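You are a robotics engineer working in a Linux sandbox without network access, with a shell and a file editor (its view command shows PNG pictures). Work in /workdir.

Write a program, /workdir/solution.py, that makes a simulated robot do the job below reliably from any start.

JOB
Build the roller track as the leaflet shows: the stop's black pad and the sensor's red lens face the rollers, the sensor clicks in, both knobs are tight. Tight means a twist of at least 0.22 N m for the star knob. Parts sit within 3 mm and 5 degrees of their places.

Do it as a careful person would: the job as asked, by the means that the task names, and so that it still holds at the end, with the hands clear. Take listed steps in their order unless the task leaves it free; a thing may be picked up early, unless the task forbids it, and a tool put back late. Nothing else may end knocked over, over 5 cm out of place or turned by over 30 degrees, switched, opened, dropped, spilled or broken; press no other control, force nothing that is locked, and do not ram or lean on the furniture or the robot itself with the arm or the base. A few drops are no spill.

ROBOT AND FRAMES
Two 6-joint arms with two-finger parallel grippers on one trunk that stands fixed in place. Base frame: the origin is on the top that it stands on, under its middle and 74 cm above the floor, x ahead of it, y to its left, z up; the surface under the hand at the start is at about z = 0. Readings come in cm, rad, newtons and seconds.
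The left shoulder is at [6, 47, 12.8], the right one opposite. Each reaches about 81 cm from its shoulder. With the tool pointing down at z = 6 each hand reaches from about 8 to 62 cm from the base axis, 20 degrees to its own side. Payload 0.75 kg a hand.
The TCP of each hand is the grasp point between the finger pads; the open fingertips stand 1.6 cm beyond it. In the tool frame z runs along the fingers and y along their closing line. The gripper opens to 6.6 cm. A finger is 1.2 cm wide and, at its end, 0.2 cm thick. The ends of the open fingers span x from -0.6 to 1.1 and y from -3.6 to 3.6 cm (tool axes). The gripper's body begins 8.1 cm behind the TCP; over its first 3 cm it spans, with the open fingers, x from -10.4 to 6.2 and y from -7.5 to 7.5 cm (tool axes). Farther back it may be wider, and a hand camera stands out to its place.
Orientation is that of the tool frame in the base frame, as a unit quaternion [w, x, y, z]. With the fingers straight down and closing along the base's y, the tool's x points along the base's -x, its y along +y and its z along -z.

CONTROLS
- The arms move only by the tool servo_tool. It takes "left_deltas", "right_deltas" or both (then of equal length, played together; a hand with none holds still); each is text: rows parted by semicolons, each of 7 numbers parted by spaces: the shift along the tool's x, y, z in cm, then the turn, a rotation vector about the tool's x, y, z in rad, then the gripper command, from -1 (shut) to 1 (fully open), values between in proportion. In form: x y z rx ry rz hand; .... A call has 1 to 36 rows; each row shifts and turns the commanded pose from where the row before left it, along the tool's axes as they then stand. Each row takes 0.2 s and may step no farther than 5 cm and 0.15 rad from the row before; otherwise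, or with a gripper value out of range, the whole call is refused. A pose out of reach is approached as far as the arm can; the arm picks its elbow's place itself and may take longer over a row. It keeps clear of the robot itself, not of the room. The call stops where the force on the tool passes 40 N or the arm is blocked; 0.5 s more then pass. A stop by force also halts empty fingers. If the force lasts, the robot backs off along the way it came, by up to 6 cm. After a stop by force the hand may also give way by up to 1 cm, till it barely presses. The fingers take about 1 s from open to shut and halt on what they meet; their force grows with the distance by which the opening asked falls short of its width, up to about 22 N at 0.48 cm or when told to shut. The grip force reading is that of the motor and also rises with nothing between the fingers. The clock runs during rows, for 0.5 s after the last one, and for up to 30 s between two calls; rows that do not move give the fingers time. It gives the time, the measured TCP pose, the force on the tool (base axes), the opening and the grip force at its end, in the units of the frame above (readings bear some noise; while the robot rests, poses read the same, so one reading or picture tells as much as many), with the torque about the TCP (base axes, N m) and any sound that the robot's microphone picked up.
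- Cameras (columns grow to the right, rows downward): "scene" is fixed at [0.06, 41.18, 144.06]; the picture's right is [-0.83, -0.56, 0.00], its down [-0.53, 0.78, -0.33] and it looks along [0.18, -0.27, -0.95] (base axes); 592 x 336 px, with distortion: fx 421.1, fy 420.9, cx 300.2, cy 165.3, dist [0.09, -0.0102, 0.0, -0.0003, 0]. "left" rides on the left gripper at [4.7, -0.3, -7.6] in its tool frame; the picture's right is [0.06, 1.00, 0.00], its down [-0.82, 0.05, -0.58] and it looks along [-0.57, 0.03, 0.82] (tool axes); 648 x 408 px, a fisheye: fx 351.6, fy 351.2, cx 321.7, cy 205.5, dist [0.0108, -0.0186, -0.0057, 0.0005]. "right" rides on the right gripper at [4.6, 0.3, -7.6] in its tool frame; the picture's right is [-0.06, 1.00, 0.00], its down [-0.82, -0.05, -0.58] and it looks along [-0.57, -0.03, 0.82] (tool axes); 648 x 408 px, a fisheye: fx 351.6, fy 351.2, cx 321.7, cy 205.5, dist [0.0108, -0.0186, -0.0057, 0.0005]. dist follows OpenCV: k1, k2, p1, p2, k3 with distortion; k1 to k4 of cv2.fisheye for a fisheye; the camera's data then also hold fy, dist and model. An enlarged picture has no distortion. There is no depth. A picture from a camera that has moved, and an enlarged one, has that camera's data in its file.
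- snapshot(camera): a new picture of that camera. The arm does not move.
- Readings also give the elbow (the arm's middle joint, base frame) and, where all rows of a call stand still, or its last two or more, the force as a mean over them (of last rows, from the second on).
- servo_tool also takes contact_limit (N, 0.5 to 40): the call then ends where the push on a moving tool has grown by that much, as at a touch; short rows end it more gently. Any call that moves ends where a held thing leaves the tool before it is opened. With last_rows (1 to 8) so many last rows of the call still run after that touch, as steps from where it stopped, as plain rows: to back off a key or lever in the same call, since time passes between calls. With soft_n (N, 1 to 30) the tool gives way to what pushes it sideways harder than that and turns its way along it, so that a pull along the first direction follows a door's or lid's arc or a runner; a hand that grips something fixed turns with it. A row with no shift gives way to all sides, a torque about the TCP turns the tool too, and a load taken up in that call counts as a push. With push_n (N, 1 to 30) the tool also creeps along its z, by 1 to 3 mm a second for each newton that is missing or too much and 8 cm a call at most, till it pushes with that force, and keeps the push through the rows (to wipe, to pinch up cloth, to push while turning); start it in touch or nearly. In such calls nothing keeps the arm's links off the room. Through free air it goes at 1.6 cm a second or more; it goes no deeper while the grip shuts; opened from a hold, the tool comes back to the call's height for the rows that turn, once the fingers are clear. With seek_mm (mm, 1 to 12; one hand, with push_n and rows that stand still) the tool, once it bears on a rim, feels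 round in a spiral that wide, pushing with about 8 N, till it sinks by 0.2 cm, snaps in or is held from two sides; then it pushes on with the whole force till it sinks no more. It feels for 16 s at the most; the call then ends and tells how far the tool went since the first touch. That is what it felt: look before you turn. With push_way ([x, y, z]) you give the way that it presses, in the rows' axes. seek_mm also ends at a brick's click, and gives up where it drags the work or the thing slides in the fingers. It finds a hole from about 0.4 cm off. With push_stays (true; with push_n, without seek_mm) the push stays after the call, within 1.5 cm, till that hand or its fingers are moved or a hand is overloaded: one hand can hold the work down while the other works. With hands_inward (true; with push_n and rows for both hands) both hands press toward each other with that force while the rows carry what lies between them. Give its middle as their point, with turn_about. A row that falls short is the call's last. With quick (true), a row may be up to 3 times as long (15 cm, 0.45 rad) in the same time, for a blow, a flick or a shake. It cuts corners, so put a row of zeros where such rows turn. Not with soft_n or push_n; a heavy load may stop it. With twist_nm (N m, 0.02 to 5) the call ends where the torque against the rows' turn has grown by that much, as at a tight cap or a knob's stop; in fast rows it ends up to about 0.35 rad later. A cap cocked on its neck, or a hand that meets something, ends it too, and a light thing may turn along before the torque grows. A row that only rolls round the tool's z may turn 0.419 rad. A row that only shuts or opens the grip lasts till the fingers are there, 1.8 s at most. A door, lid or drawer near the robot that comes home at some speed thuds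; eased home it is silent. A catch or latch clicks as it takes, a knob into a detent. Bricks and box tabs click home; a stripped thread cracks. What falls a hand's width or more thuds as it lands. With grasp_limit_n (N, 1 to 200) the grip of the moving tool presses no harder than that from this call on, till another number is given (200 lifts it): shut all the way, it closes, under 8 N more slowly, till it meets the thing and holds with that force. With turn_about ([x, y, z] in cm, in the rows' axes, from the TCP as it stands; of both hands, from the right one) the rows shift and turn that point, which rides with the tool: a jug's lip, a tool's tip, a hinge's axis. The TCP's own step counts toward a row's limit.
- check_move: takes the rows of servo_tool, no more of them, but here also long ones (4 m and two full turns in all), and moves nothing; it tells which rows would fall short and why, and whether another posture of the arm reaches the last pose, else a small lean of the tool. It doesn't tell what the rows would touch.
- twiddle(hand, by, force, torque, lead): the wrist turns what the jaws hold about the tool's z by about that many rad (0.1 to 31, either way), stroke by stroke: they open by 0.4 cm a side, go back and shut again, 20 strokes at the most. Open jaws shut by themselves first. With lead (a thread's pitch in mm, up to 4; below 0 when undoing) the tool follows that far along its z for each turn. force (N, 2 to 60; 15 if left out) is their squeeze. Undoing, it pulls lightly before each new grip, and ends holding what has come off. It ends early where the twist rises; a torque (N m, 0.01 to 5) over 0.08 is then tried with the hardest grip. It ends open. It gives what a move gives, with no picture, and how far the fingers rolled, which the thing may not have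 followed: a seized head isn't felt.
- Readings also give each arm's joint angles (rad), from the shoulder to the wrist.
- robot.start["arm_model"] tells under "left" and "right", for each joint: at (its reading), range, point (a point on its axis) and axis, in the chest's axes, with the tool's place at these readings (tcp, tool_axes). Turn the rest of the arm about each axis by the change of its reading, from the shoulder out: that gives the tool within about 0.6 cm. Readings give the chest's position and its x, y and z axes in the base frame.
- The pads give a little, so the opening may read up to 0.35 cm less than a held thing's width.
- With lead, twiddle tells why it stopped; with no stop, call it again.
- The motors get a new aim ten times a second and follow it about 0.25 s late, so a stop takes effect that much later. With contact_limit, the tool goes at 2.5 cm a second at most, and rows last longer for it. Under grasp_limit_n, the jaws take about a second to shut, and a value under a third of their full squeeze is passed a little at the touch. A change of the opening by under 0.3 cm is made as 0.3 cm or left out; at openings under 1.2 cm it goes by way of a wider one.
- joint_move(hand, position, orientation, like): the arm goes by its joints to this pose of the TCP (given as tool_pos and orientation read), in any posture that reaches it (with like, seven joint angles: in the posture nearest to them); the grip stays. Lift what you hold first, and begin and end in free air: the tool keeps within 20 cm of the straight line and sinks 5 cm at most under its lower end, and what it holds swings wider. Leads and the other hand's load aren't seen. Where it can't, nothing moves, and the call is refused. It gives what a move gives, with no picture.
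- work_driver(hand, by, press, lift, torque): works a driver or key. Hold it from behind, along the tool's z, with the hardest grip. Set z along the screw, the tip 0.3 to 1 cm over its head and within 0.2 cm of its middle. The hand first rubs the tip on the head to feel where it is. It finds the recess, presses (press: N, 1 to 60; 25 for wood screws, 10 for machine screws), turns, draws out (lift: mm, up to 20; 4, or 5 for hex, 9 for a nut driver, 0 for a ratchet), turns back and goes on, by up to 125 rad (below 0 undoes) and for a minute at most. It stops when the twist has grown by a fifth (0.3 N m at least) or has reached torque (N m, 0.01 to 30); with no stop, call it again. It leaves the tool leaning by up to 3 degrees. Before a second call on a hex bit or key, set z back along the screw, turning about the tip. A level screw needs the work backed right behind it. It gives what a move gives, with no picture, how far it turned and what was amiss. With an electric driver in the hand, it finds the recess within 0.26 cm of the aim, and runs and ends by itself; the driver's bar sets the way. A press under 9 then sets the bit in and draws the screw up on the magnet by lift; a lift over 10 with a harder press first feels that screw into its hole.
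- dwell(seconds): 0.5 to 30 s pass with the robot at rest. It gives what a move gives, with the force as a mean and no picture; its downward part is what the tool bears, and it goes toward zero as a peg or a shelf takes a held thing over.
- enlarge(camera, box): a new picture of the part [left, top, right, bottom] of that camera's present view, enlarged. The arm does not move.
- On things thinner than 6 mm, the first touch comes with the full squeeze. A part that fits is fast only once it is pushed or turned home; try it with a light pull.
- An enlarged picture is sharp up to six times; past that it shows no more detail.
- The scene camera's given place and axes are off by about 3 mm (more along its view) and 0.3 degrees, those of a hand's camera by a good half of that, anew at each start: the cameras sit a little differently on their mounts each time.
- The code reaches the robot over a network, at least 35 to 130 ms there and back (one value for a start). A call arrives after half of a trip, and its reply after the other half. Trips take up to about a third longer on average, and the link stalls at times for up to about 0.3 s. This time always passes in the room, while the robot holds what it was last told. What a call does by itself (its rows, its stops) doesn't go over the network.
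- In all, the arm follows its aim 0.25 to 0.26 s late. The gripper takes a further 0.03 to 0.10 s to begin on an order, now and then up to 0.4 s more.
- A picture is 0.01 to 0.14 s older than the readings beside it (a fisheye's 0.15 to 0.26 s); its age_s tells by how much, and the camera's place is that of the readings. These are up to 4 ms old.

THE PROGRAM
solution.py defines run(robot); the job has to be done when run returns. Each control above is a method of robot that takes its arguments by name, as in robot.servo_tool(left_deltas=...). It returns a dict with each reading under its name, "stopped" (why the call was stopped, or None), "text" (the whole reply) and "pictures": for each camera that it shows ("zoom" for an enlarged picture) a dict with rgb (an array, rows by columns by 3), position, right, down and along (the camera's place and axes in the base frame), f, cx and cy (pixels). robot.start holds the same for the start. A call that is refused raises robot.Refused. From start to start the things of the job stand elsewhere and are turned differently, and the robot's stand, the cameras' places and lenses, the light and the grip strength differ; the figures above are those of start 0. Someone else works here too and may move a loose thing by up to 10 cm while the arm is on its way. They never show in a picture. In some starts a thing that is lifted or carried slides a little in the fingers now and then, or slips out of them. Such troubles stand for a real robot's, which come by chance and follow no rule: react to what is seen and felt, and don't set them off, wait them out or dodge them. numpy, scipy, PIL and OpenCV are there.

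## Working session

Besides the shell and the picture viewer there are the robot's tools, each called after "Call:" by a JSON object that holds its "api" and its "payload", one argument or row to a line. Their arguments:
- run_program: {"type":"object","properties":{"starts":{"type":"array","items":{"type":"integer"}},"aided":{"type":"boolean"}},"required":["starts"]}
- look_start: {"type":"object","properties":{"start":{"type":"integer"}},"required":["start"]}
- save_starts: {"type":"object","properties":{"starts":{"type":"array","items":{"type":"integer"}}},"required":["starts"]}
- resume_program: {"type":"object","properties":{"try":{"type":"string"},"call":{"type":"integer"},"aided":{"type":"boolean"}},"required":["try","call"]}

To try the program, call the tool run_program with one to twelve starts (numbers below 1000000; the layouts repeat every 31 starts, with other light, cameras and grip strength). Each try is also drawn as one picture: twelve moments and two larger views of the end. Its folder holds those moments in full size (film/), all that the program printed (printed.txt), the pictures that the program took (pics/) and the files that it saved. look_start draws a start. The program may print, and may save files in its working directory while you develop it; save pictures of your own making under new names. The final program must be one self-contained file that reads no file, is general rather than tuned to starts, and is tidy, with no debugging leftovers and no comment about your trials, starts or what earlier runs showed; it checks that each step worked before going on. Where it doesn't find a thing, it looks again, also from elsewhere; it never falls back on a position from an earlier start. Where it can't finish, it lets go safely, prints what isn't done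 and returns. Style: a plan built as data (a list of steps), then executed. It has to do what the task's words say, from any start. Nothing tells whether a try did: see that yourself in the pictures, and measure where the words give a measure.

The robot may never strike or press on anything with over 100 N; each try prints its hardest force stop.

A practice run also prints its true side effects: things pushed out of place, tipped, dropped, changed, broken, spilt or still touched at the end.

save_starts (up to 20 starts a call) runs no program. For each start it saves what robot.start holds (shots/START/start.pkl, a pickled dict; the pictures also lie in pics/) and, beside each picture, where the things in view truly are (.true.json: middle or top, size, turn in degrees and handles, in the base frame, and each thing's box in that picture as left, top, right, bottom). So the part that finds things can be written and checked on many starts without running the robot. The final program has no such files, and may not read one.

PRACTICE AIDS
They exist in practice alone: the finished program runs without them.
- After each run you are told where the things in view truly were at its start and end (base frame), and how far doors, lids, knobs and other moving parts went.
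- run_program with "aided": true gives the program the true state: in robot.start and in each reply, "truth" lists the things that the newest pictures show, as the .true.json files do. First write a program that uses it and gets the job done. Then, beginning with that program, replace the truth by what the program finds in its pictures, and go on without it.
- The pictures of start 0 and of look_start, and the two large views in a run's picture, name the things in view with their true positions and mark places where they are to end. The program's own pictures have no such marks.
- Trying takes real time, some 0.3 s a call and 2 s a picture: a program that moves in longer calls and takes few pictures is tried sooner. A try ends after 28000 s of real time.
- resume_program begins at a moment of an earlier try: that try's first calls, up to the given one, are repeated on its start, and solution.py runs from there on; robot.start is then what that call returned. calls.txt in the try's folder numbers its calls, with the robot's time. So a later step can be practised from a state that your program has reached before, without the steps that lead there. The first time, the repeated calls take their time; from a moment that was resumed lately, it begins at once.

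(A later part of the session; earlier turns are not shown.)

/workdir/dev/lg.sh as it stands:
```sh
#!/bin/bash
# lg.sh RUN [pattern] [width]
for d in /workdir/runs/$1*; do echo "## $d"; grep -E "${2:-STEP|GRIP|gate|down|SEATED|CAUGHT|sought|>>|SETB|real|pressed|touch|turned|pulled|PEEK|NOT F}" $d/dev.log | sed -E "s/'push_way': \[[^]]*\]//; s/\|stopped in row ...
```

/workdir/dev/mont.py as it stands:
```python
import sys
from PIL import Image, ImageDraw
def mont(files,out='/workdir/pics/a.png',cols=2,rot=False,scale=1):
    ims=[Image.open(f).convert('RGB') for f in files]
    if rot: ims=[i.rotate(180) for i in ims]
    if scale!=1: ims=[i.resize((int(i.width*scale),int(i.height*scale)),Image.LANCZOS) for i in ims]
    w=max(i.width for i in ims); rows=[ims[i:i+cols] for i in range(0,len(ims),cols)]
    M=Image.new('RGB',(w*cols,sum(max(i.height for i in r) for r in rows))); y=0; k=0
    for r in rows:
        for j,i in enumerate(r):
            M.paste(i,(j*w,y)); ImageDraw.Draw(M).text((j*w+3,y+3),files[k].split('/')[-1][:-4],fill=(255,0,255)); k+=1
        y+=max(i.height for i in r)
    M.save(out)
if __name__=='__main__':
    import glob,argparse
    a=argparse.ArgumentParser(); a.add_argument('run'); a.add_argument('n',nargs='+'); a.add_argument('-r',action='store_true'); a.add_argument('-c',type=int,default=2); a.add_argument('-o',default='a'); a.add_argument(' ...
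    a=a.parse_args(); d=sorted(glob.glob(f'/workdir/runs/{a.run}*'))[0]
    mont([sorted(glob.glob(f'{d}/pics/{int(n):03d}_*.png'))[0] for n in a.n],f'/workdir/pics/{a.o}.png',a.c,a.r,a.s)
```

Call:
{"api": "run_program", "payload": {
  "starts": [0,1,5,15,13,6],
  "aided": true
}}

```text
start 0: the program ran to its end; ended at 1325 s after 863 calls; force stops 0; side effects: none; picture: runs/021_start0/film.png
truly, at the start (base frame, cm): track frame middle [28.9, 3.7, 3.2], turned -82.0 degrees; steel roller middle [34.7, 38.3, 2.2], turned -90.0 degrees; steel roller middle [27.3, -21.6, 2.2], turned -93.0 degrees; steel roller middle [34.8, 27.1, 2.2], turned -90.0 degrees; steel roller middle [26.7, -32.8, 2.2], turned -93.0 degrees; brake roller middle [34.7, 32.7, 2.2], turned -90.0 degrees; brake roller middle [27.0, -27.2, 2.2], turned -93.0 degrees; end stop middle [35.2, -46.7, 2.5], turned -100.0 degrees; guide rail middle [51.5, 26.4, 0.8], turned 87.0 degrees; guide rail middle [56.5, -8.9, 0.8], turned -91.0 degrees; star knob middle [34.2, 46.4, 1.3], turned -68.0 degrees; star knob middle [30.8, 53.0, 1.3], turned -79.0 degrees; photo sensor middle [65.7, -26.2, 1.0], turned -32.0 degrees; roller cradle middle [27.0, -27.3, 1.3], turned -93.0 degrees; roller cradle middle [34.7, 32.6, 1.3], turned -90.0 degrees; leaflet middle [69.5, 3.7, 13.3], turned -90.0 degrees
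truly, at the end (base frame, cm): track frame middle [28.9, 3.7, 3.2], turned -82.0 degrees; steel roller middle [26.2, 12.5, 3.4], turned 98.0 degrees; steel roller middle [26.9, 8.0, 3.4], turned 98.0 degrees; steel roller middle [25.6, 17.1, 3.4], turned 98.0 degrees; steel roller middle [27.6, 3.5, 3.4], turned 98.0 degrees; brake roller middle [28.8, -5.7, 3.4], turned -82.0 degrees; brake roller middle [28.2, -1.1, 3.4], turned 98.0 degrees; end stop middle [29.5, -10.2, 3.9], turned -82.0 degrees; guide rail middle [38.5, 7.3, 4.9], turned 98.0 degrees; guide rail middle [15.9, 4.1, 4.9], turned -82.0 degrees; star knob middle [38.5, 7.3, 6.9], turned -149.0 degrees; star knob middle [30.8, 53.0, 1.3], turned -79.0 degrees; photo sensor middle [43.4, -5.8, 4.3], turned -82.0 degrees; roller cradle middle [34.7, 32.6, 1.3], turned -90.0 degrees; roller cradle middle [27.0, -27.3, 1.3], turned -93.0 degrees
steel roller in slot 3: the steel roller is not where it was
sensor clicked in: the frame is not where it was
sensor clicked in: the frame is not where it was
sensor clicked in: the frame is not where it was
sensor clicked in: the frame is not where it was
sensor clicked in: the frame is not where it was
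sensor clicked in: the frame is not where it was
sensor clicked in: the frame is not where it was
star knob 1 tight: servo_tool was refused: row 1 steps farther than a row can; nothing moved
star knob 1 tight: servo_tool was refused: row 1 steps farther than a row can; nothing moved
star knob 1 tight: servo_tool was refused: row 1 steps farther than a row can; nothing moved
star knob 1 tight: servo_tool was refused: row 1 steps farther than a row can; nothing moved
star knob 1 tight: servo_tool was refused: row 1 steps farther than a row can; nothing moved
star knob 1 tight: servo_tool was refused: row 1 steps farther than a row can; nothing moved
star knob 1 tight: servo_tool was refused: row 1 steps farther than a row can; nothing moved
star knob 1 tight: servo_tool was refused: row 1 steps farther than a row can; nothing moved
Not done: star knob 1 tight, star knob 2 tight

start 1: the program ran to its end; ended at 360 s after 211 calls; force stops 0; side effects: none; picture: runs/021_start1/film.png
truly, at the start (base frame, cm): track frame middle [27.0, 3.8, 3.2], turned -3.0 degrees; steel roller middle [34.8, 34.6, 2.2], turned -89.0 degrees; steel roller middle [36.0, -18.1, 2.2], turned -89.0 degrees; steel roller middle [35.1, 23.4, 2.2], turned -89.0 degrees; steel roller middle [36.1, -29.3, 2.2], turned -89.0 degrees; brake roller middle [35.0, 29.0, 2.2], turned -89.0 degrees; brake roller middle [36.0, -23.7, 2.2], turned -89.0 degrees; end stop middle [40.6, -46.9, 2.5], turned -171.0 degrees; guide rail middle [54.6, 44.0, 0.8], turned -7.0 degrees; guide rail middle [51.9, -15.6, 0.8], turned 93.0 degrees; star knob middle [53.7, 33.6, 1.3], turned -86.0 degrees; star knob middle [53.2, 25.2, 1.3], turned 102.0 degrees; photo sensor middle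 [61.9, -34.9, 1.0], turned 66.0 degrees; roller cradle middle [35.0, 28.9, 1.3], turned -89.0 degrees; roller cradle middle [36.0, -23.7, 1.3], turned -89.0 degrees; leaflet middle [68.7, 5.3, 13.3], turned -92.0 degrees
truly, at the end (base frame, cm): track frame middle [27.0, 3.8, 3.2], turned -3.0 degrees; steel roller middle [34.8, 34.6, 2.2], turned -89.0 degrees; steel roller middle [35.7, -18.0, 2.2], turned -89.0 degrees; steel roller middle [13.2, 3.1, 3.4], turned 177.0 degrees; steel roller middle [36.1, -29.3, 2.2], turned -89.0 degrees; brake roller middle [34.9, 29.0, 2.2], turned -89.0 degrees; brake roller middle [36.0, -23.7, 2.2], turned -89.0 degrees; end stop middle [40.6, -46.9, 2.5], turned -171.0 degrees; guide rail middle [54.6, 44.0, 0.8], turned -7.0 degrees; guide rail middle [51.9, -15.6, 0.8], turned 93.0 degrees; star knob middle [53.7, 33.6, 1.3], turned -86.0 degrees; star knob middle [53.2, 25.2, 1.3], turned 102.0 degrees; photo sensor middle [61.9, -34.9, 1.0], turned 66.0 degrees; roller cradle middle [34.9, 29.0, 1.3], turned -89.0 degrees; roller cradle middle [36.0, -23.7, 1.3], turned -89.0 degrees
steel roller in slot 2: the guide rail is not where it was
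steel roller in slot 2: the steel roller has slipped out
steel roller in slot 2: the guide rail is not where it was
steel roller in slot 2: the guide rail is not where it was
steel roller in slot 2: the guide rail is not where it was
steel roller in slot 2: the guide rail is not where it was
steel roller in slot 2: the guide rail is not where it was
steel roller in slot 2: the guide rail is not where it was
Not done: steel roller in slot 2, steel roller in slot 3, steel roller in slot 4, brake roller in slot 5, brake roller in slot 6, end stop in its slot, sensor clicked in, guide rail 1 on its pins, guide rail 2 on its pins, star knob 1 tight, star knob 2 tight

start 5: the program ran to its end; ended at 420 s after 207 calls; force stops 0; side effects: none; picture: runs/021_start5/film.png
truly, at the start (base frame, cm): track frame middle [32.1, -6.9, 3.2], turned -94.0 degrees; steel roller middle [35.9, 27.9, 2.2], turned -88.0 degrees; steel roller middle [33.4, -29.2, 2.2], turned -87.0 degrees; steel roller middle [36.4, 16.7, 2.2], turned -88.0 degrees; steel roller middle [34.1, -40.4, 2.2], turned -87.0 degrees; brake roller middle [36.1, 22.3, 2.2], turned -88.0 degrees; brake roller middle [33.7, -34.8, 2.2], turned -87.0 degrees; end stop middle [29.1, -57.7, 2.5], turned 78.0 degrees; guide rail middle [54.4, 11.1, 0.8], turned -91.0 degrees; guide rail middle [50.8, -25.8, 0.8], turned -89.0 degrees; star knob middle [36.4, 36.2, 1.3], turned -118.0 degrees; star knob middle [17.7, 33.9, 1.3], turned -91.0 degrees; photo sensor middle [64.3, -34.5, 1.0], turned 50.0 degrees; roller cradle middle [33.7, -34.9, 1.3], turned -87.0 degrees; roller cradle middle [36.1, 22.2, 1.3], turned -88.0 degrees; leaflet middle [67.9, 3.6, 13.3], turned -93.0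 degrees
truly, at the end (base frame, cm): track frame middle [32.1, -6.9, 3.2], turned -94.0 degrees; steel roller middle [35.9, 27.9, 2.2], turned -88.0 degrees; steel roller middle [33.4, -29.2, 2.2], turned -87.0 degrees; steel roller middle [35.2, 14.8, 2.8], turned -87.0 degrees; steel roller middle [34.1, -40.4, 2.2], turned -87.0 degrees; brake roller middle [36.1, 22.3, 2.2], turned -88.0 degrees; brake roller middle [33.7, -34.8, 2.2], turned -87.0 degrees; end stop middle [29.1, -57.7, 2.5], turned 78.0 degrees; guide rail middle [54.4, 11.1, 0.8], turned -91.0 degrees; guide rail middle [50.8, -25.8, 0.8], turned -89.0 degrees; star knob middle [36.4, 36.2, 1.3], turned -118.0 degrees; star knob middle [17.7, 33.9, 1.3], turned -91.0 degrees; photo sensor middle [64.3, -34.5, 1.0], turned 50.0 degrees; roller cradle middle [33.7, -34.9, 1.3], turned -87.0 degrees; roller cradle middle [36.1, 22.3, 1.3], turned -88.0 degrees
steel roller in slot 1: the guide rail is not where it was
steel roller in slot 1: the guide rail is not where it was
steel roller in slot 1: the guide rail is not where it was
steel roller in slot 1: the steel roller has slipped out
steel roller in slot 1: no way is seen to bring the steel roller to its place
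steel roller in slot 1: no way is seen to bring the steel roller to its place
steel roller in slot 1: no way is seen to bring the steel roller to its place
steel roller in slot 1: no way is seen to bring the steel roller to its place
Not done: steel roller in slot 1, steel roller in slot 2, steel roller in slot 3, steel roller in slot 4, brake roller in slot 5, brake roller in slot 6, end stop in its slot, sensor clicked in, guide rail 1 on its pins, guide rail 2 on its pins, star knob 1 tight, star knob 2 tight

start 15: the program ran to its end; ended at 1156 s after 719 calls; force stops 0; side effects: none; picture: runs/021_start15/film.png
truly, at the start (base frame, cm): track frame middle [23.4, -5.2, 3.2], turned -91.0 degrees; steel roller middle [26.6, 30.7, 2.2], turned -95.0 degrees; steel roller middle [35.7, -27.8, 2.2], turned -93.0 degrees; steel roller middle [25.7, 19.5, 2.2], turned -95.0 degrees; steel roller middle [35.1, -39.0, 2.2], turned -93.0 degrees; brake roller middle [26.2, 25.1, 2.2], turned -95.0 degrees; brake roller middle [35.4, -33.4, 2.2], turned -93.0 degrees; end stop middle [29.7, -56.1, 2.5], turned -19.0 degrees; guide rail middle [56.0, 29.4, 0.8], turned -112.0 degrees; guide rail middle [59.7, -48.1, 0.8], turned -81.0 degrees; star knob middle [19.8, 41.0, 1.3], turned -73.0 degrees; star knob middle [40.3, 38.0, 1.3], turned -1.0 degrees; photo sensor middle [45.3, -50.1, 1.0], turned -90.0 degrees; roller cradle middle [26.2, 25.1, 1.3], turned -95.0 degrees; roller cradle middle [35.4, -33.5, 1.3], turned -93.0 degrees
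truly, at the end (base frame, cm): track frame middle [23.4, -5.1, 3.2], turned -91.0 degrees; steel roller middle [22.2, 4.1, 3.4], turned 89.0 degrees; steel roller middle [22.0, -0.6, 3.4], turned -91.0 degrees; steel roller middle [22.3, 8.7, 3.4], turned 89.0 degrees; steel roller middle [21.9, -5.2, 3.4], turned -91.0 degrees; brake roller middle [21.8, -14.4, 3.4], turned 88.0 degrees; brake roller middle [21.9, -9.7, 3.4], turned 89.0 degrees; end stop middle [21.7, -18.9, 3.9], turned -91.0 degrees; guide rail middle [33.5, -3.1, 4.9], turned -91.0 degrees; guide rail middle [10.6, -2.6, 4.9], turned 89.0 degrees; star knob middle [19.8, 41.0, 1.3], turned -73.0 degrees; star knob middle [33.4, -3.1, 6.9], turned -13.0 degrees; photo sensor middle [36.1, -16.9, 4.3], turned -91.0 degrees; roller cradle middle [35.4, -33.5, 1.3], turned -93.0 degrees; roller cradle middle [26.2, 25.1, 1.3], turned -95.0 degrees
star knob 1 tight: servo_tool was refused: row 1 steps farther than a row can; nothing moved
star knob 1 tight: servo_tool was refused: row 1 steps farther than a row can; nothing moved
star knob 1 tight: servo_tool was refused: row 1 steps farther than a row can; nothing moved
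star knob 1 tight: servo_tool was refused: row 1 steps farther than a row can; nothing moved
star knob 1 tight: servo_tool was refused: row 1 steps farther than a row can; nothing moved
star knob 1 tight: servo_tool was refused: row 1 steps farther than a row can; nothing moved
star knob 1 tight: servo_tool was refused: row 1 steps farther than a row can; nothing moved
star knob 1 tight: servo_tool was refused: row 1 steps farther than a row can; nothing moved
Not done: star knob 1 tight, star knob 2 tight

start 13: the program ran to its end; ended at 548 s after 332 calls; force stops 2, the hardest at 47 N; side effects: track eye is still touched; picture: runs/021_start13/film.png
truly, at the start (base frame, cm): track frame middle [28.2, -3.0, 3.2], turned -174.0 degrees; steel roller middle [33.0, 31.4, 2.2], turned -96.0 degrees; steel roller middle [29.0, -24.8, 2.2], turned -94.0 degrees; steel roller middle [31.8, 20.3, 2.2], turned -96.0 degrees; steel roller middle [28.3, -36.0, 2.2], turned -94.0 degrees; brake roller middle [32.4, 25.9, 2.2], turned -96.0 degrees; brake roller middle [28.7, -30.4, 2.2], turned -94.0 degrees; end stop middle [40.7, -54.0, 2.5], turned -121.0 degrees; guide rail middle [53.9, 23.7, 0.8], turned -80.0 degrees; guide rail middle [52.0, -6.2, 0.8], turned -78.0 degrees; star knob middle [43.2, 47.4, 1.3], turned -120.0 degrees; star knob middle [28.5, 47.2, 1.3], turned -37.0 degrees; photo sensor middle [64.3, -31.1, 1.0], turned -50.0 degrees; roller cradle middle [28.7, -30.5, 1.3], turned -94.0 degrees; roller cradle middle [32.4, 25.8, 1.3], turned -96.0 degrees; leaflet middle [69.3, -3.3, 13.3], turned -89.0 degrees
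truly, at the end (base frame, cm): track frame middle [28.2, -3.0, 3.2], turned -174.0 degrees; steel roller middle [32.6, -1.0, 3.4], turned -174.0 degrees; steel roller middle [37.1, -0.6, 3.4], turned 6.0 degrees; steel roller middle [41.7, -0.1, 3.4], turned -174.0 degrees; steel roller middle [28.0, -1.5, 3.4], turned 6.0 degrees; brake roller middle [18.9, -2.7, 3.4], turned -174.0 degrees; brake roller middle [23.5, -2.0, 3.4], turned 6.0 degrees; end stop middle [14.3, -3.0, 3.9], turned -174.0 degrees; guide rail middle [53.9, 23.7, 0.8], turned -80.0 degrees; guide rail middle [52.0, -6.2, 0.8], turned -78.0 degrees; star knob middle [43.2, 47.4, 1.3], turned -120.0 degrees; star knob middle [28.5, 47.2, 1.3], turned -37.0 degrees; photo sensor middle [18.6, -17.3, 9.0], turned -174.0 degrees; roller cradle middle [28.7, -30.5, 1.3], turned -94.0 degrees; roller cradle middle [32.4, 25.9, 1.3], turned -97.0 degrees
sensor clicked in: the sensor does not click in
sensor clicked in: the sensor does not click in
sensor clicked in: the sensor is not seen in the fingers
sensor clicked in: the sensor is not seen in the fingers
sensor clicked in: no way is seen to bring the sensor to its place
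sensor clicked in: no way is seen to bring the sensor to its place
sensor clicked in: no way is seen to bring the sensor to its place
sensor clicked in: no way is seen to bring the sensor to its place
hands clear: there is no place to set down the sensor
hands clear: there is no place to set down the sensor
hands clear: there is no place to set down the sensor
hands clear: there is no place to set down the sensor
hands clear: there is no place to set down the sensor
hands clear: there is no place to set down the sensor
hands clear: there is no place to set down the sensor
hands clear: there is no place to set down the sensor
Not done: hands clear
Not done: sensor clicked in, guide rail 1 on its pins, guide rail 2 on its pins, star knob 1 tight, star knob 2 tight

start 6: the program ran to its end; ended at 1413 s after 970 calls; force stops 0; side effects: none; picture: runs/021_start6/film.png
truly, at the start (base frame, cm): track frame middle [29.2, 8.7, 3.2], turned -10.0 degrees; steel roller middle [36.5, 43.8, 2.2], turned -96.0 degrees; steel roller middle [30.5, -13.4, 2.2], turned -93.0 degrees; steel roller middle [35.4, 32.6, 2.2], turned -96.0 degrees; steel roller middle [29.8, -24.6, 2.2], turned -93.0 degrees; brake roller middle [36.0, 38.2, 2.2], turned -96.0 degrees; brake roller middle [30.2, -19.0, 2.2], turned -93.0 degrees; end stop middle [27.5, -34.6, 2.5], turned -92.0 degrees; guide rail middle [52.5, 34.4, 0.8], turned 92.0 degrees; guide rail middle [52.3, 0.5, 0.8], turned -97.0 degrees; star knob middle [42.5, 51.2, 1.3], turned -10.0 degrees; star knob middle [59.4, 41.3, 1.3], turned -104.0 degrees; photo sensor middle [51.2, -36.5, 1.0], turned 14.0 degrees; roller cradle middle [30.2, -19.0, 1.3], turned -93.0 degrees; roller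 cradle middle [36.0, 38.1, 1.3], turned -96.0 degrees; leaflet middle [67.0, 11.9, 13.3], turned -92.0 degrees
truly, at the end (base frame, cm): track frame middle [29.2, 8.7, 3.2], turned -10.0 degrees; steel roller middle [29.0, 7.3, 3.4], turned 170.0 degrees; steel roller middle [15.4, 9.8, 3.4], turned 170.0 degrees; steel roller middle [19.9, 8.9, 3.4], turned 170.0 degrees; steel roller middle [24.5, 8.2, 3.4], turned -10.0 degrees; brake roller middle [38.0, 5.6, 3.4], turned 170.0 degrees; brake roller middle [33.5, 6.5, 3.4], turned -10.0 degrees; end stop middle [42.6, 4.9, 3.9], turned -10.0 degrees; guide rail middle [28.8, 18.9, 4.9], turned -10.0 degrees; guide rail middle [24.6, -3.4, 4.9], turned -10.0 degrees; star knob middle [28.7, 19.0, 6.9], turned -51.0 degrees; star knob middle [59.4, 41.3, 1.3], turned -104.0 degrees; photo sensor middle [42.7, 19.5, 4.3], turned -10.0 degrees; roller cradle middle [36.0, 38.1, 1.3], turned -96.0 degrees; roller cradle middle [30.1, -19.1, 1.3], turned -94.0 degrees
star knob 1 tight: servo_tool was refused: row 1 steps farther than a row can; nothing moved
star knob 1 tight: servo_tool was refused: row 1 steps farther than a row can; nothing moved
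star knob 1 tight: servo_tool was refused: row 1 steps farther than a row can; nothing moved
star knob 1 tight: servo_tool was refused: row 1 steps farther than a row can; nothing moved
star knob 1 tight: servo_tool was refused: row 1 steps farther than a row can; nothing moved
star knob 1 tight: servo_tool was refused: row 1 steps farther than a row can; nothing moved
star knob 1 tight: servo_tool was refused: row 1 steps farther than a row can; nothing moved
star knob 1 tight: servo_tool was refused: row 1 steps farther than a row can; nothing moved
Not done: star knob 1 tight, star knob 2 tight
```

```bash
cd /workdir; dev/lg.sh 021 'STEP.* [1-9]$|SETB|CAUGHT|real|NOT F|leant|heard|hands clear' 200
```

```text
## /workdir/runs/021_start0
51|94 real 101s cpu 16s pics 24
127|219 SETBACK the steel roller is not where it was
127|219 ==== STEP steel roller in slot 3 1
307|515 SETBACK the frame is not where it was
307|515 ==== STEP sensor clicked in 1
316|532 SETBACK the frame is not where it was
316|532 ==== STEP sensor clicked in 2
325|550 SETBACK the frame is not where it was
325|550 ==== STEP sensor clicked in 3
334|567 SETBACK the frame is not where it was
334|567 ==== STEP sensor clicked in 4
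343|584 SETBACK the frame is not where it was
343|584 ==== STEP sensor clicked in 5
352|601 SETBACK the frame is not where it was
352|601 ==== STEP sensor clicked in 6
361|618 SETBACK the frame is not where it was
361|618 ==== STEP sensor clicked in 7
401|687   >> servo_tool {'push_n': 22, } None heard: snap
620|1023 SETBACK servo_tool was refused: row 1 steps farther than a row can; nothing moved
620|1023 ==== STEP star knob 1 tight 1
646|1056 SETBACK servo_tool was refused: row 1 steps farther than a row can; nothing moved
646|1056 ==== STEP star knob 1 tight 2
671|1088 SETBACK servo_tool was refused: row 1 steps farther than a row can; nothing moved
671|1088 ==== STEP star knob 1 tight 3
696|1119 SETBACK servo_tool was refused: row 1 steps farther than a row can; nothing moved
696|1119 ==== STEP star knob 1 tight 4
723|1153 SETBACK servo_tool was refused: row 1 steps farther than a row can; nothing moved
723|1153 ==== STEP star knob 1 tight 5
748|1185 SETBACK servo_tool was refused: row 1 steps farther than a row can; nothing moved
748|1185 ==== STEP star knob 1 tight 6
772|1214 SETBACK servo_tool was refused: row 1 steps farther than a row can; nothing moved
772|1214 ==== STEP star knob 1 tight 7
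852|1312 SETBACK servo_tool was refused: row 1 steps farther than a row can; nothing moved
852|1312 ==== STEP hands clear 0
855|1325 real 1226s cpu 72s pics 175
## /workdir/runs/021_start1
46|79 real 89s cpu 15s pics 22
85|154 SETBACK the guide rail is not where it was
85|154 ==== STEP steel roller in slot 2 1
106|188 SETBACK the steel roller has slipped out
106|188 ==== STEP steel roller in slot 2 2
125|211 SETBACK the guide rail is not where it was
125|211 ==== STEP steel roller in slot 2 3
142|239 SETBACK the guide rail is not where it was
142|239 ==== STEP steel roller in slot 2 4
159|267 SETBACK the guide rail is not where it was
159|267 ==== STEP steel roller in slot 2 5
176|296 SETBACK the guide rail is not where it was
176|296 ==== STEP steel roller in slot 2 6
193|324 SETBACK the guide rail is not where it was
193|324 ==== STEP steel roller in slot 2 7
210|352 SETBACK the guide rail is not where it was
210|352 ==== STEP hands clear 0
211|360 real 301s cpu 34s pics 67
## /workdir/runs/021_start13
56|109 real 108s cpu 18s pics 26
302|505 SETBACK the sensor does not click in
302|505 ==== STEP sensor clicked in 1
317|528 SETBACK the sensor does not click in
317|528 ==== STEP sensor clicked in 2
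324|540 SETBACK the sensor is not seen in the fingers
324|540 ==== STEP sensor clicked in 3
327|543 SETBACK the sensor is not seen in the fingers
327|543 ==== STEP sensor clicked in 4
332|547 SETBACK no way is seen to bring the sensor to its place
332|547 ==== STEP sensor clicked in 5
332|547 SETBACK no way is seen to bring the sensor to its place
332|547 ==== STEP sensor clicked in 6
332|547 SETBACK no way is seen to bring the sensor to its place
332|547 ==== STEP sensor clicked in 7
332|547 SETBACK no way is seen to bring the sensor to its place
332|547 ==== STEP hands clear 0
332|547 SETBACK there is no place to set down the sensor
332|547 ==== STEP hands clear 1
332|547 SETBACK there is no place to set down the sensor
332|547 ==== STEP hands clear 2
332|547 SETBACK there is no place to set down the sensor
332|547 ==== STEP hands clear 3
332|547 SETBACK there is no place to set down the sensor
332|547 ==== STEP hands clear 4
332|547 SETBACK there is no place to set down the sensor
332|547 ==== STEP hands clear 5
332|547 SETBACK there is no place to set down the sensor
332|547 ==== STEP hands clear 6
332|547 SETBACK there is no place to set down the sensor
332|547 ==== STEP hands clear 7
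332|547 SETBACK there is no place to set down the sensor
332|547 real 495s cpu 48s pics 89
## /workdir/runs/021_start15
51|99 real 98s cpu 14s pics 24
322|566   >> servo_tool {'push_n': 15, } None heard: snap
517|890 SETBACK servo_tool was refused: row 1 steps farther than a row can; nothing moved
517|890 ==== STEP star knob 1 tight 1
544|927 SETBACK servo_tool was refused: row 1 steps farther than a row can; nothing moved
544|927 ==== STEP star knob 1 tight 2
570|962 SETBACK servo_tool was refused: row 1 steps farther than a row can; nothing moved
570|962 ==== STEP star knob 1 tight 3
599|1002 SETBACK servo_tool was refused: row 1 steps farther than a row can; nothing moved
599|1002 ==== STEP star knob 1 tight 4
628|1041 SETBACK servo_tool was refused: row 1 steps farther than a row can; nothing moved
628|1041 ==== STEP star knob 1 tight 5
656|1078 SETBACK servo_tool was refused: row 1 steps farther than a row can; nothing moved
656|1078 ==== STEP star knob 1 tight 6
683|1114 SETBACK servo_tool was refused: row 1 steps farther than a row can; nothing moved
683|1114 ==== STEP star knob 1 tight 7
709|1147 SETBACK servo_tool was refused: row 1 steps farther than a row can; nothing moved
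709|1147 ==== STEP hands clear 0
711|1156 real 1073s cpu 44s pics 128
## /workdir/runs/021_start5
78|168 real 158s cpu 22s pics 31
89|190 SETBACK the guide rail is not where it was
89|190 ==== STEP steel roller in slot 1 1
106|220 SETBACK the guide rail is not where it was
106|220 ==== STEP steel roller in slot 1 2
123|250 SETBACK the guide rail is not where it was
123|250 ==== STEP steel roller in slot 1 3
144|288 SETBACK the steel roller has slipped out
144|288 ==== STEP steel roller in slot 1 4
207|420 SETBACK no way is seen to bring the steel roller to its place
207|420 ==== STEP steel roller in slot 1 5
207|420 SETBACK no way is seen to bring the steel roller to its place
207|420 ==== STEP steel roller in slot 1 6
207|420 SETBACK no way is seen to bring the steel roller to its place
207|420 ==== STEP steel roller in slot 1 7
207|420 SETBACK no way is seen to bring the steel roller to its place
207|420 ==== STEP hands clear 0
207|420 real 474s cpu 168s pics 71
## /workdir/runs/021_start6
62|118 real 119s cpu 18s pics 27
335|562   >> servo_tool {'push_n': 22, } None heard: snap
573|930 SETBACK servo_tool was refused: row 1 steps farther than a row can; nothing moved
573|930 ==== STEP star knob 1 tight 1
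598|961 SETBACK servo_tool was refused: row 1 steps farther than a row can; nothing moved
598|961 ==== STEP star knob 1 tight 2
747|1141 SETBACK servo_tool was refused: row 1 steps farther than a row can; nothing moved
747|1141 ==== STEP star knob 1 tight 3
844|1258 SETBACK servo_tool was refused: row 1 steps farther than a row can; nothing moved
844|1258 ==== STEP star knob 1 tight 4
868|1288 SETBACK servo_tool was refused: row 1 steps farther than a row can; nothing moved
868|1288 ==== STEP star knob 1 tight 5
892|1317 SETBACK servo_tool was refused: row 1 steps farther than a row can; nothing moved
892|1317 ==== STEP star knob 1 tight 6
918|1349 SETBACK servo_tool was refused: row 1 steps farther than a row can; nothing moved
918|1349 ==== STEP star knob 1 tight 7
959|1401 SETBACK servo_tool was refused: row 1 steps farther than a row can; nothing moved
959|1401 ==== STEP hands clear 0
962|1413 real 1386s cpu 56s pics 147
```

```bash
cd /workdir && awk -F'|' '$1>=440 && $1<=548' runs/021_start15/dev.log | cut -c1-230 | sed -E "s/'push_way': \[[^]]*\]//" | head -120
```

```text
440|765 fit#110  left  x1.1 star knob m0.92 n88 d0.03/0.2 e[ 0.6  -0.2  -0.02] ; frame m0.94 n48 d0.03/0.1 e[ 0.56 -0.14 -0.06]
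443|768 settled 0.12
445|774 stroke 4.18 total 12.6 [-0.2 -1.  -1.6] [-0.17  0.02  0.1 ] gap 3.25
449|779 fit#111  left  x1.0 star knob m0.91 n86 d0.03/0.2 e[ 0.59 -0.18 -0.12] ; frame m0.94 n48 d0.02/0.1 e[ 0.55 -0.13 -0.06]
450|781 settled 0.07
452|786 stroke 4.18 total 16.7 [ 3.4 -4.6 -0.5] [-0.17  0.05  0.1 ] gap 3.23
456|792 fit#112  left  x0.9 star knob m0.90 n86 d0.03/1.2 e[ 0.59 -0.16 -0.1 ] ; frame m0.93 n48 d0.02/0.1 e[ 0.54 -0.12 -0.06]
456|792 settled 0.07
458|799 stroke 4.19 total 20.9 [-1.3  1.1 -0.7] [-0.33  0.07  0.12] gap 3.25
462|805 fit#113  left  x0.9 star knob m0.88 n87 d0.04/1.5 e[ 0.59 -0.16 -0.09] ; frame m0.92 n48 d0.02/0.1 e[ 0.54 -0.11 -0.05]
465|809 settled 0.10
467|814 stroke 4.18 total 25.1 [ 3.3 -6.2  0.4] [-0.3   0.01  0.09] gap 3.25
471|819 fit#114  left  x0.9 star knob m0.88 n85 d0.02/0.2 e[ 0.61 -0.16 -0.07] ; frame m0.93 n50 d0.02/0.1 e[ 0.55 -0.11 -0.05]
473|822 settled 0.05
475|828 stroke 4.18 total 29.3 [ 4.7 -7.5  7.8] [0.41 0.01 0.09] gap 3.25
479|833 fit#115  left  x0.8 star knob m0.89 n86 d0.03/0.9 e[ 0.6  -0.17 -0.06] ; frame m0.93 n47 d0.01/0.1 e[ 0.55 -0.13 -0.05]
482|837 settled 0.09
484|845   >> servo_tool {'twist_nm': 0.15} stopped in row 31 (left hand): the torque grew by the amount asked; the commanded pose is now the measured one stopped in row 31 (left hand): the torque grew by the amount asked; the comm
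484|845 stroke 3.64 total 32.9 [-4.1  6.3  0.6] [ 0.   -0.07 -0.34] gap 3.25
485|847 twist -0.41
486|848 twist -0.47
487|850 twist -0.48
488|851 twist -0.54
489|853 twist -0.56
490|854 twist -0.51
491|856 twist -0.49
492|857 twist -0.50
493|859 twist -0.32
494|860 twist -0.33
498|866 fit#116  left  x2.4 star knob m0.86 n86 d0.02/8.9 e[ 0.61 -0.17 -0.04] ; frame m0.94 n26 d0.02/0.1 e[ 0.55 -0.12 -0.05]
501|870 settled 0.08
503|872   >> servo_tool {'twist_nm': 0.15} stopped in row 2 (left hand): the torque grew by the amount asked; the commanded pose is now the measured one stopped in row 2 (left hand): the torque grew by the amount asked; the comman
503|872 stroke 0.03 total 33.3 [-2.3  4.3 -0.2] [-0.11 -0.21 -0.41] gap 3.22
504|874 twist -0.27
505|875 twist -0.30
506|876 twist -0.36
507|878 twist -0.43
508|879 twist -0.50
509|881 twist -0.54
510|882 twist -0.54
511|884 twist -0.56
512|885 twist -0.63
513|887 twist -0.64
517|890 fit#117  left  x4.0 star knob m0.86 n85 d0.03/15.7 e[ 0.6  -0.19 -0.04] ; frame m0.89 n40 d0.04/0.1 e[ 0.54 -0.15 -0.05]
517|890 SETBACK servo_tool was refused: row 1 steps farther than a row can; nothing moved
517|890 ==== STEP star knob 1 tight 1
520|896 travel left [33.84 -3.12 10.8 ] routes [-0.1  -0.53  0.15] 1.05 1.28
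525|903 fit#118  left  x0.7 star knob m0.86 n86 d0.04/0.4 e[ 0.61 -0.23 -0.03] ; frame m0.91 n31 d0.03/0.1 e[ 0.53 -0.19 -0.04]
528|906 settled 0.12
530|909   >> servo_tool {'twist_nm': 0.15} stopped in row 2 (left hand): the torque grew by the amount asked; the commanded pose is now the measured one stopped in row 2 (left hand): the torque grew by the amount asked; the comman
530|909 stroke 0.04 total 33.6 [-4.1  8.3  0.3] [-0.2  -0.18 -0.47] gap 3.22
531|910 twist -0.34
532|912 twist -0.30
533|913 twist -0.40
534|915 twist -0.41
535|916 twist -0.48
536|918 twist -0.52
537|919 twist -0.54
538|920 twist -0.58
539|922 twist -0.61
540|923 twist -0.65
544|927 fit#119  left  x4.4 star knob m0.88 n84 d0.05/17.2 e[ 0.59 -0.2  -0.04] ; frame m0.84 n45 d0.04/0.1 e[ 0.53 -0.17 -0.04]
544|927 SETBACK servo_tool was refused: row 1 steps farther than a row can; nothing moved
544|927 ==== STEP star knob 1 tight 2
546|930 travel left [33.85 -3.12 10.81] routes [-0.26 -0.61  0.15] 1.30 1.27
```

```bash
cd /workdir && awk -F'|' '$1>=283 && $1<=317' runs/021_start0/dev.log | cut -c1-260 | sed -E "s/'push_way': \[[^]]*\]//" | head -70; awk -F'|' '$1>=362 && $1<=410' runs/021_start0/dev.log | cut -c1-260 | sed -E "s/'push_way': \[[^]]*\]//" | head -70
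```

```text
284|480 travel right [ 29.6  -10.12  15.46] routes [0.5] 2.50 2.50
287|483 fit#82  right  x0.7 end stop m0.94 n152 d0.10/0.4 e[-0.24  0.14  0.02] ; frame m0.95 n170 d0.04/0.1 e[-0.32  0.09  0.01]
287|483 SEATED? end stop [0.03 0.04 0.14] [16.32 -0.03  1.53]
287|483 ==== STEP sensor clicked in 0
287|483 plan sensor [('right', 33, '6', [67.0, -24.0]), ('right', 33, '6', [11.0, -17.0]), ('right', 25, '0', [11.0, -17.0]), ('right', 25, '0', [43.0, -6.0])]
287|483 travel right [ 62.1  -31.6   10.93] routes [0.5] 2.50 2.50
290|490 sort sensor ['30.9/0.90', '20.0/0.75']
290|490 fit#83  right  x1.1 sensor m0.90 n63 d0.38/0.3 e[-0.01  0.47 -0.  ]
291|491 travel right [ 63.74 -28.94   4.06] routes [0.15] 2.50 1.51
294|494 fit#84  right  x2.4 sensor m0.89 n85 d0.23/0.3 e[-0.2   0.18 -0.  ]
294|494 settled 0.29
295|496 settled 0.14
297|497 fit#85  right  x2.0 sensor m0.94 n103 d0.18/0.2 e[-0.13  0.34 -0.01]
298|498 GRIP sensor 2.11 [ 0.    0.05  0.02  0.08 -0.41  0.18]
300|502 plan sensor [('right', 40, '0', [67.0, -24.0]), ('right', 40, '6', [11.0, -17.0]), ('right', 25, '0', [11.0, -17.0]), ('right', 25, '0', [43.0, -6.0])]
300|502 travel right [ 11.   -15.71   6.79] routes [-4.2  -2.7  -2.69 -1.21  0.15] 2.50 1.94
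305|515 fit#86  right  x0.3 sensor m0.95 n100 d0.04/0.5 e[-0.15  0.14  0.01] ; frame m0.00 n0 d0.00/0.0 e[-0.28  0.1   0.03]
306|515 fit#87  scene z x0.1 sensor m0.00 n0 d0.00/0.0 e[-0.16  0.12  0.02] ; frame m0.48 n35 d0.00/0.0 e[-0.28  0.1   0.03]
306|515 inhand [-1.9   0.    3.52] [-99.45  99.3  -43.21] sd [0.03 0.04 0.06 0.31 0.39 0.49]
307|515 fit#88  right  x0.0 frame m0.00 n0 d0.00/0.0 e[-0.28  0.1   0.03]
307|515 sweep right frame 0.20 [30.64 -9.19]
307|515 sweep right frame 0.19 [17.64 -2.69]
307|515 sweep right frame 0.19 [ 39.14 -10.19]
307|515 sweep right frame 0.18 [24.14 -6.19]
307|515 SETBACK the frame is not where it was
307|515 ==== STEP sensor clicked in 1
307|515 travel right [ 33. -45.  22.] routes [-0.42  0.15] 2.06 2.50
310|523 sweep scene frame 0.66 [27.   5.5]
311|523 sort frame ['147.4/0.82', '180.1/0.91']
311|523 fit#89  scene z x0.5 frame m0.94 n329 d0.34/0.5 e[-0.17 -0.2   0.  ]
311|523 plan sensor [('right', 40, '0', [33.0, -43.0]), ('right', 40, '6', [11.0, -17.0]), ('right', 25, '0', [11.0, -17.0]), ('right', 25, '0', [43.0, -6.0])]
311|523 travel right [ 11.01 -15.71   6.79] routes [-0.46  0.15] 2.50 2.02
314|532 fit#90  right  x0.1 sensor m0.95 n100 d0.01/0.0 e[-0.16  0.04  0.04] ; frame m0.00 n0 d0.00/0.0 e[-0.22  0.11 -0.  ]
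315|532 fit#91  scene z x0.1 sensor m0.00 n0 d0.01/0.0 e[-0.16  0.03  0.04] ; frame m0.48 n35 d0.02/0.0 e[-0.22  0.11 -0.  ]
315|532 inhand [-1.89  0.    3.53] [-99.49  99.27 -43.2 ] sd [0.02 0.04 0.06 0.3  0.31 0.38]
316|532 fit#92  right  x0.0 frame m0.00 n0 d0.00/0.0 e[-0.22  0.11 -0.  ]
316|532 sweep right frame 0.21 [ 34.7  -10.19]
316|532 sweep right frame 0.19 [18.7   1.31]
316|532 sweep right frame 0.19 [25.7  -6.19]
316|532 sweep right frame 0.17 [41.2  -4.69]
316|532 SETBACK the frame is not where it was
316|532 ==== STEP sensor clicked in 2
316|532 travel right [ 33. -45.  22.] routes [-0.42  0.15] 2.08 2.50
364|627 sweep scene frame 0.67 [27.   5.5]
365|627 sort frame ['148.7/0.82', '180.5/0.91']
365|627 fit#113  scene z x0.5 frame m0.94 n329 d0.34/0.5 e[-0.17 -0.2   0.  ]
365|627 plan sensor [('right', 40, '0', [33.0, -43.0]), ('right', 40, '4', [11.0, -13.0]), ('right', 25, '0', [11.0, -13.0]), ('right', 25, '0', [43.0, -6.0])]
365|627 travel right [ 11.02 -11.61   7.19] routes [-1.06 -1.02  0.15] 2.50 1.21
368|636 fit#114  right  x1.1 sensor m0.91 n85 d0.16/0.6 e[-0.15  0.04  0.2 ] ; frame m0.99 n19 d0.10/0.0 e[-0.23  0.1  -0.  ]
369|636 fit#115  scene z x0.2 sensor m0.00 n0 d0.03/0.0 e[-0.14  0.01  0.06] ; frame m0.44 n43 d0.03/0.0 e[-0.27  0.14 -0.  ]
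369|636 inhand [-1.68  0.    4.24] [-104.21  104.15  -37.55] sd [0.02 0.05 0.07 0.49 0.21 0.23]
370|638 settled 0.14
375|646 plan sensor [('right', 25, '0', [11.0, -13.0]), ('right', 25, '0', [43.0, -6.0])]
375|646 travel right [ 11.   -12.7   15.38] routes [0.15] 0.54 2.50
378|650 sort sensor ['19.5/0.86', '16.8/0.85']
378|650 fit#116  right  x1.6 frame m0.85 n233 d0.14/0.2 e[-0.27  0.14 -0.  ] ; cradle m1.00 n57 d0.06/0.2 e[-0.15  0.18 -0.01] ; sensor m0.87 n43 d0.18/0.2 e[-0.2  -0.08  0.  ]
379|652 travel right [ 11.09 -12.64   7.18] routes [0.15] 2.50 1.59
382|654 fit#117  right  x1.6 frame m0.78 n111 d0.10/0.1 e[-0.27  0.12 -0.  ] ; cradle m0.98 n45 d0.05/0.1 e[-0.17  0.16 -0.01] ; sensor m0.93 n72 d0.08/0.1 e[-0.11 -0.02  0.  ]
382|654 settled 0.22
383|656 settled 0.14
385|657 fit#118  right  x1.1 frame m0.79 n70 d0.02/0.1 e[-0.3   0.12  0.  ] ; cradle m0.95 n37 d0.04/0.1 e[-0.16  0.19 -0.01] ; sensor m0.87 n91 d0.04/0.1 e[-0.14 -0.02 -0.  ]
386|659 GRIP sensor 2.11 [ 0.06  0.15  0.07 -0.18 -0.14  0.08]
388|662 plan sensor [('right', 40, '0', [11.0, -13.0]), ('right', 40, '0', [43.0, -6.0])]
388|662 travel right [43.12 -5.58  9.8 ] routes [-0.69 -0.69 -0.05 -0.62 -0.91 -1.92 -1.15 -0.89 -0.8 ] 2.50 1.31
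391|670 fit#119  right  x1.1 sensor m0.71 n90 d0.08/0.3 e[-0.25  0.25 -0.23] ; frame m0.92 n266 d0.05/0.1 e[-0.3   0.12  0.  ]
392|670 fit#120  scene z x0.4 sensor m0.00 n0 d0.04/0.0 e[-0.15  0.28 -0.18] ; frame m0.65 n152 d0.04/0.0 e[-0.32  0.11 -0.  ]
393|670 fit#121  left z x3.0 sensor m0.73 n67 d0.26/1.1 e[-0.14  0.27 -0.18] ; frame m0.68 n246 d0.15/0.2 e[-0.31  0.11 -0.  ]
393|670 inhand [0.21 0.02 4.3 ] [-126.34  127.99   -0.4 ] sd [0.03 0.03 0.05 0.31 0.39 0.37]
398|676 settled 0.09
399|678 gate 1.2 [-0.01 -0.01  0.24 -0.02  0.08  0.02] [ 6.7  7.  -0.4]
400|682 pressed 15 [-0.08  0.09  0.03  0.93  0.86  0.29] [-1.8 -1.2 16.3]
401|687   >> servo_tool {'push_n': 22, } None heard: snap
401|687 pressed 22 [-0.12  0.17 -0.11  1.56  1.37  0.27] [-6.7 -6.8 22.6]
407|695 travel right [42.98 -6.   10.78] routes [-0.18 -0.19 -0.18 -0.13 -0.14 -0.3  -0.2  -0.23 -0.13] 0.67 2.50
```

```bash
cd /workdir && cat dev/fm.py; python3 dev/fm.py 021_start0 87 120 119 121 -c 2; awk -F'|' '$1>=78 && $1<=125' runs/021_start1/dev.log | cut -c1-300 | head -50
```

```text
import sys,glob; sys.path.insert(0,'/workdir/dev')
from mont import mont
import argparse
a=argparse.ArgumentParser(); a.add_argument('run'); a.add_argument('n',nargs='+'); a.add_argument('-c',type=int,default=2); a.add_argument('-o',default='a'); a.add_argument('-s',type=float,default=1)
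a=a.parse_args(); d=sorted(glob.glob(f'/workdir/runs/{a.run}*'))[0]
mont([f'{d}/fits/{int(n):03d}.jpg' for n in a.n],f'/workdir/pics/{a.o}.png',a.c,False,a.s)
78|146 fit#33  right  x2.5 frame m0.89 n130 d0.16/0.1 e[ 0.17 -0.09  0.  ] ; cradle m0.91 n165 d0.20/0.2 e[ 0.29  0.05 -0.  ] ; steel roller m0.89 n106 d0.21/0.2 e[ 0.17  0.05 -0.  ] ; guide rail m0.85 n187 d0.15/0.5 e[ 0.18  0.03 -0.02]
78|146 shade 1.33
79|148 travel right [ 36.37 -18.     5.78] routes [0.15] 2.50 1.61
82|151 fit#34  right  x2.0 frame m0.98 n109 d0.11/0.1 e[ 0.16 -0.05  0.  ] ; cradle m0.93 n136 d0.09/0.1 e[0.2  0.03 0.  ] ; steel roller m0.91 n132 d0.10/0.1 e[0.07 0.09 0.  ] ; guide rail m0.85 n120 d0.12/0.2 e[ 0.21  0.05 -0.02]
82|151 shade 1.07
82|151 settled 0.09
83|153 settled 0.08
85|154 fit#35  right  x1.5 frame m1.00 n28 d0.05/0.1 e[ 0.18 -0.07  0.  ] ; cradle m0.94 n123 d0.04/0.1 e[ 0.21 -0.    0.01] ; steel roller m0.84 n132 d0.05/0.1 e[0.09 0.06 0.01] ; guide rail m0.47 n90 d0.06/0.1 e[ 0.25  0.01 -0.01]
85|154 shade 1.05
85|154 sweep right guide rail 0.27 [ 51.15 -14.58]
85|154 sweep right guide rail 0.26 [ 51.15 -21.08]
85|154 sweep right guide rail 0.25 [60.15 -6.08]
85|154 sweep right guide rail 0.24 [51.65 -9.08]
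85|154 SETBACK the guide rail is not where it was
85|154 ==== STEP steel roller in slot 2 1
87|158 travel right [ 33. -45.  22.] routes [0.15] 2.06 2.50
90|165 sweep scene guide rail 0.85 [ 52.  -15.5]
91|165 fit#36  scene z x0.2 guide rail m0.98 n296 d0.11/0.0 e[ 0.1   0.1  -0.02]
91|165 plan steel roller [('right', 146, '0', [36.0, -18.0]), ('right', 146, '0', [18.0, 3.0])]
92|167 travel right [ 36.37 -18.04  14.  ] routes [0.5] 2.50 2.50
95|174 fit#37  right  x1.7 frame m0.90 n132 d0.11/0.0 e[ 0.18 -0.07  0.  ] ; cradle m0.91 n168 d0.12/0.1 e[ 0.21 -0.    0.01] ; steel roller m0.85 n105 d0.12/0.1 e[0.08 0.06 0.02] ; guide rail m0.84 n186 d0.09/0.3 e[ 0.18  0.04 -0.02]
95|174 shade 1.34
96|176 travel right [ 36.37 -18.02   5.81] routes [0.15] 2.50 1.61
99|179 fit#38  right  x1.8 frame m0.98 n108 d0.09/0.1 e[ 0.17 -0.06 -0.  ] ; cradle m0.92 n135 d0.06/0.1 e[0.2  0.01 0.02] ; steel roller m0.93 n132 d0.07/0.1 e[0.07 0.07 0.03] ; guide rail m0.84 n120 d0.10/0.2 e[ 0.23  0.04 -0.02]
99|179 shade 1.05
99|179 settled 0.07
100|181 settled 0.07
102|182 fit#39  right  x1.4 frame m0.99 n30 d0.03/0.1 e[ 0.17 -0.07 -0.  ] ; cradle m0.93 n124 d0.03/0.1 e[ 0.2  -0.    0.02] ; steel roller m0.86 n133 d0.04/0.1 e[0.07 0.06 0.03] ; guide rail m0.51 n96 d0.06/0.1 e[ 0.26  0.03 -0.01]
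102|182 shade 1.13
103|184 GRIP steel roller 2.2 [-0.02  0.03 -0.02 -0.01  0.2  -0.18]
105|187 plan steel roller [('right', 196, '0', [36.0, -18.0]), ('right', 196, '0', [18.0, 3.0])]
105|187 travel right [17.98  3.17  7.26] routes [-2.16 -1.82  0.15] 2.24 1.34
106|188   >> servo_tool {} stopped in row 5 (right hand): the held thing left the tool; the commanded pose is now the measured one stopped in row 5 (right hand): the held thing left the tool; the commanded pose is now the measured one
106|188 SETBACK the steel roller has slipped out
106|188 ==== STEP steel roller in slot 2 2
109|192 travel right [ 33.36 -20.81  23.36] routes [0.5] 2.50 2.50
112|196 shade 1.24
113|196 fit#40  right z x1.8 steel roller m0.88 n197 d0.28/0.2 e[ 0.41 -0.1   0.03]
113|196 plan steel roller [('right', 146, '0', [36.0, -18.0]), ('right', 146, '0', [18.0, 3.0])]
113|196 travel right [ 36.22 -17.99  14.  ] routes [0.5] 2.50 2.50
116|201 fit#41  right  x1.5 frame m0.90 n136 d0.04/0.1 e[ 0.16 -0.05 -0.  ] ; cradle m0.91 n166 d0.08/0.1 e[0.18 0.03 0.02] ; steel roller m0.83 n105 d0.08/0.1 e[0.22 0.01 0.02] ; guide rail m0.81 n184 d0.10/0.1 e[ 0.26  0.05 -0.01]
116|201 shade 1.32
117|203 travel right [ 36.18 -17.95   5.79] routes [0.15] 2.50 1.61
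120|206 fit#42  right  x1.2 frame m0.97 n109 d0.06/0.1 e[ 0.17 -0.05 -0.  ] ; cradle m0.91 n133 d0.04/0.1 e[0.18 0.03 0.03] ; steel roller m0.91 n132 d0.04/0.1 e[0.18 0.04 0.01] ; guide rail m0.82 n119 d0.06/0.1 e[ 0.21  0.04 -0.01]
120|206 shade 1.04
120|206 settled 0.12
123|210 settled 0.08
125|211 fit#43  right  x1.1 frame m0.98 n30 d0.03/0.0 e[ 0.17 -0.06 -0.  ] ; cradle m0.94 n123 d0.02/0.1 e[0.19 0.01 0.03] ; steel roller m0.87 n133 d0.02/0.1 e[0.19 0.02 0.01] ; guide rail m0.46 n84 d0.03/0.1 e[ 0.24  0.05 -0.01]
125|211 shade 1.04
125|211 sweep right guide rail 0.26 [ 53.64 -16.05]
```

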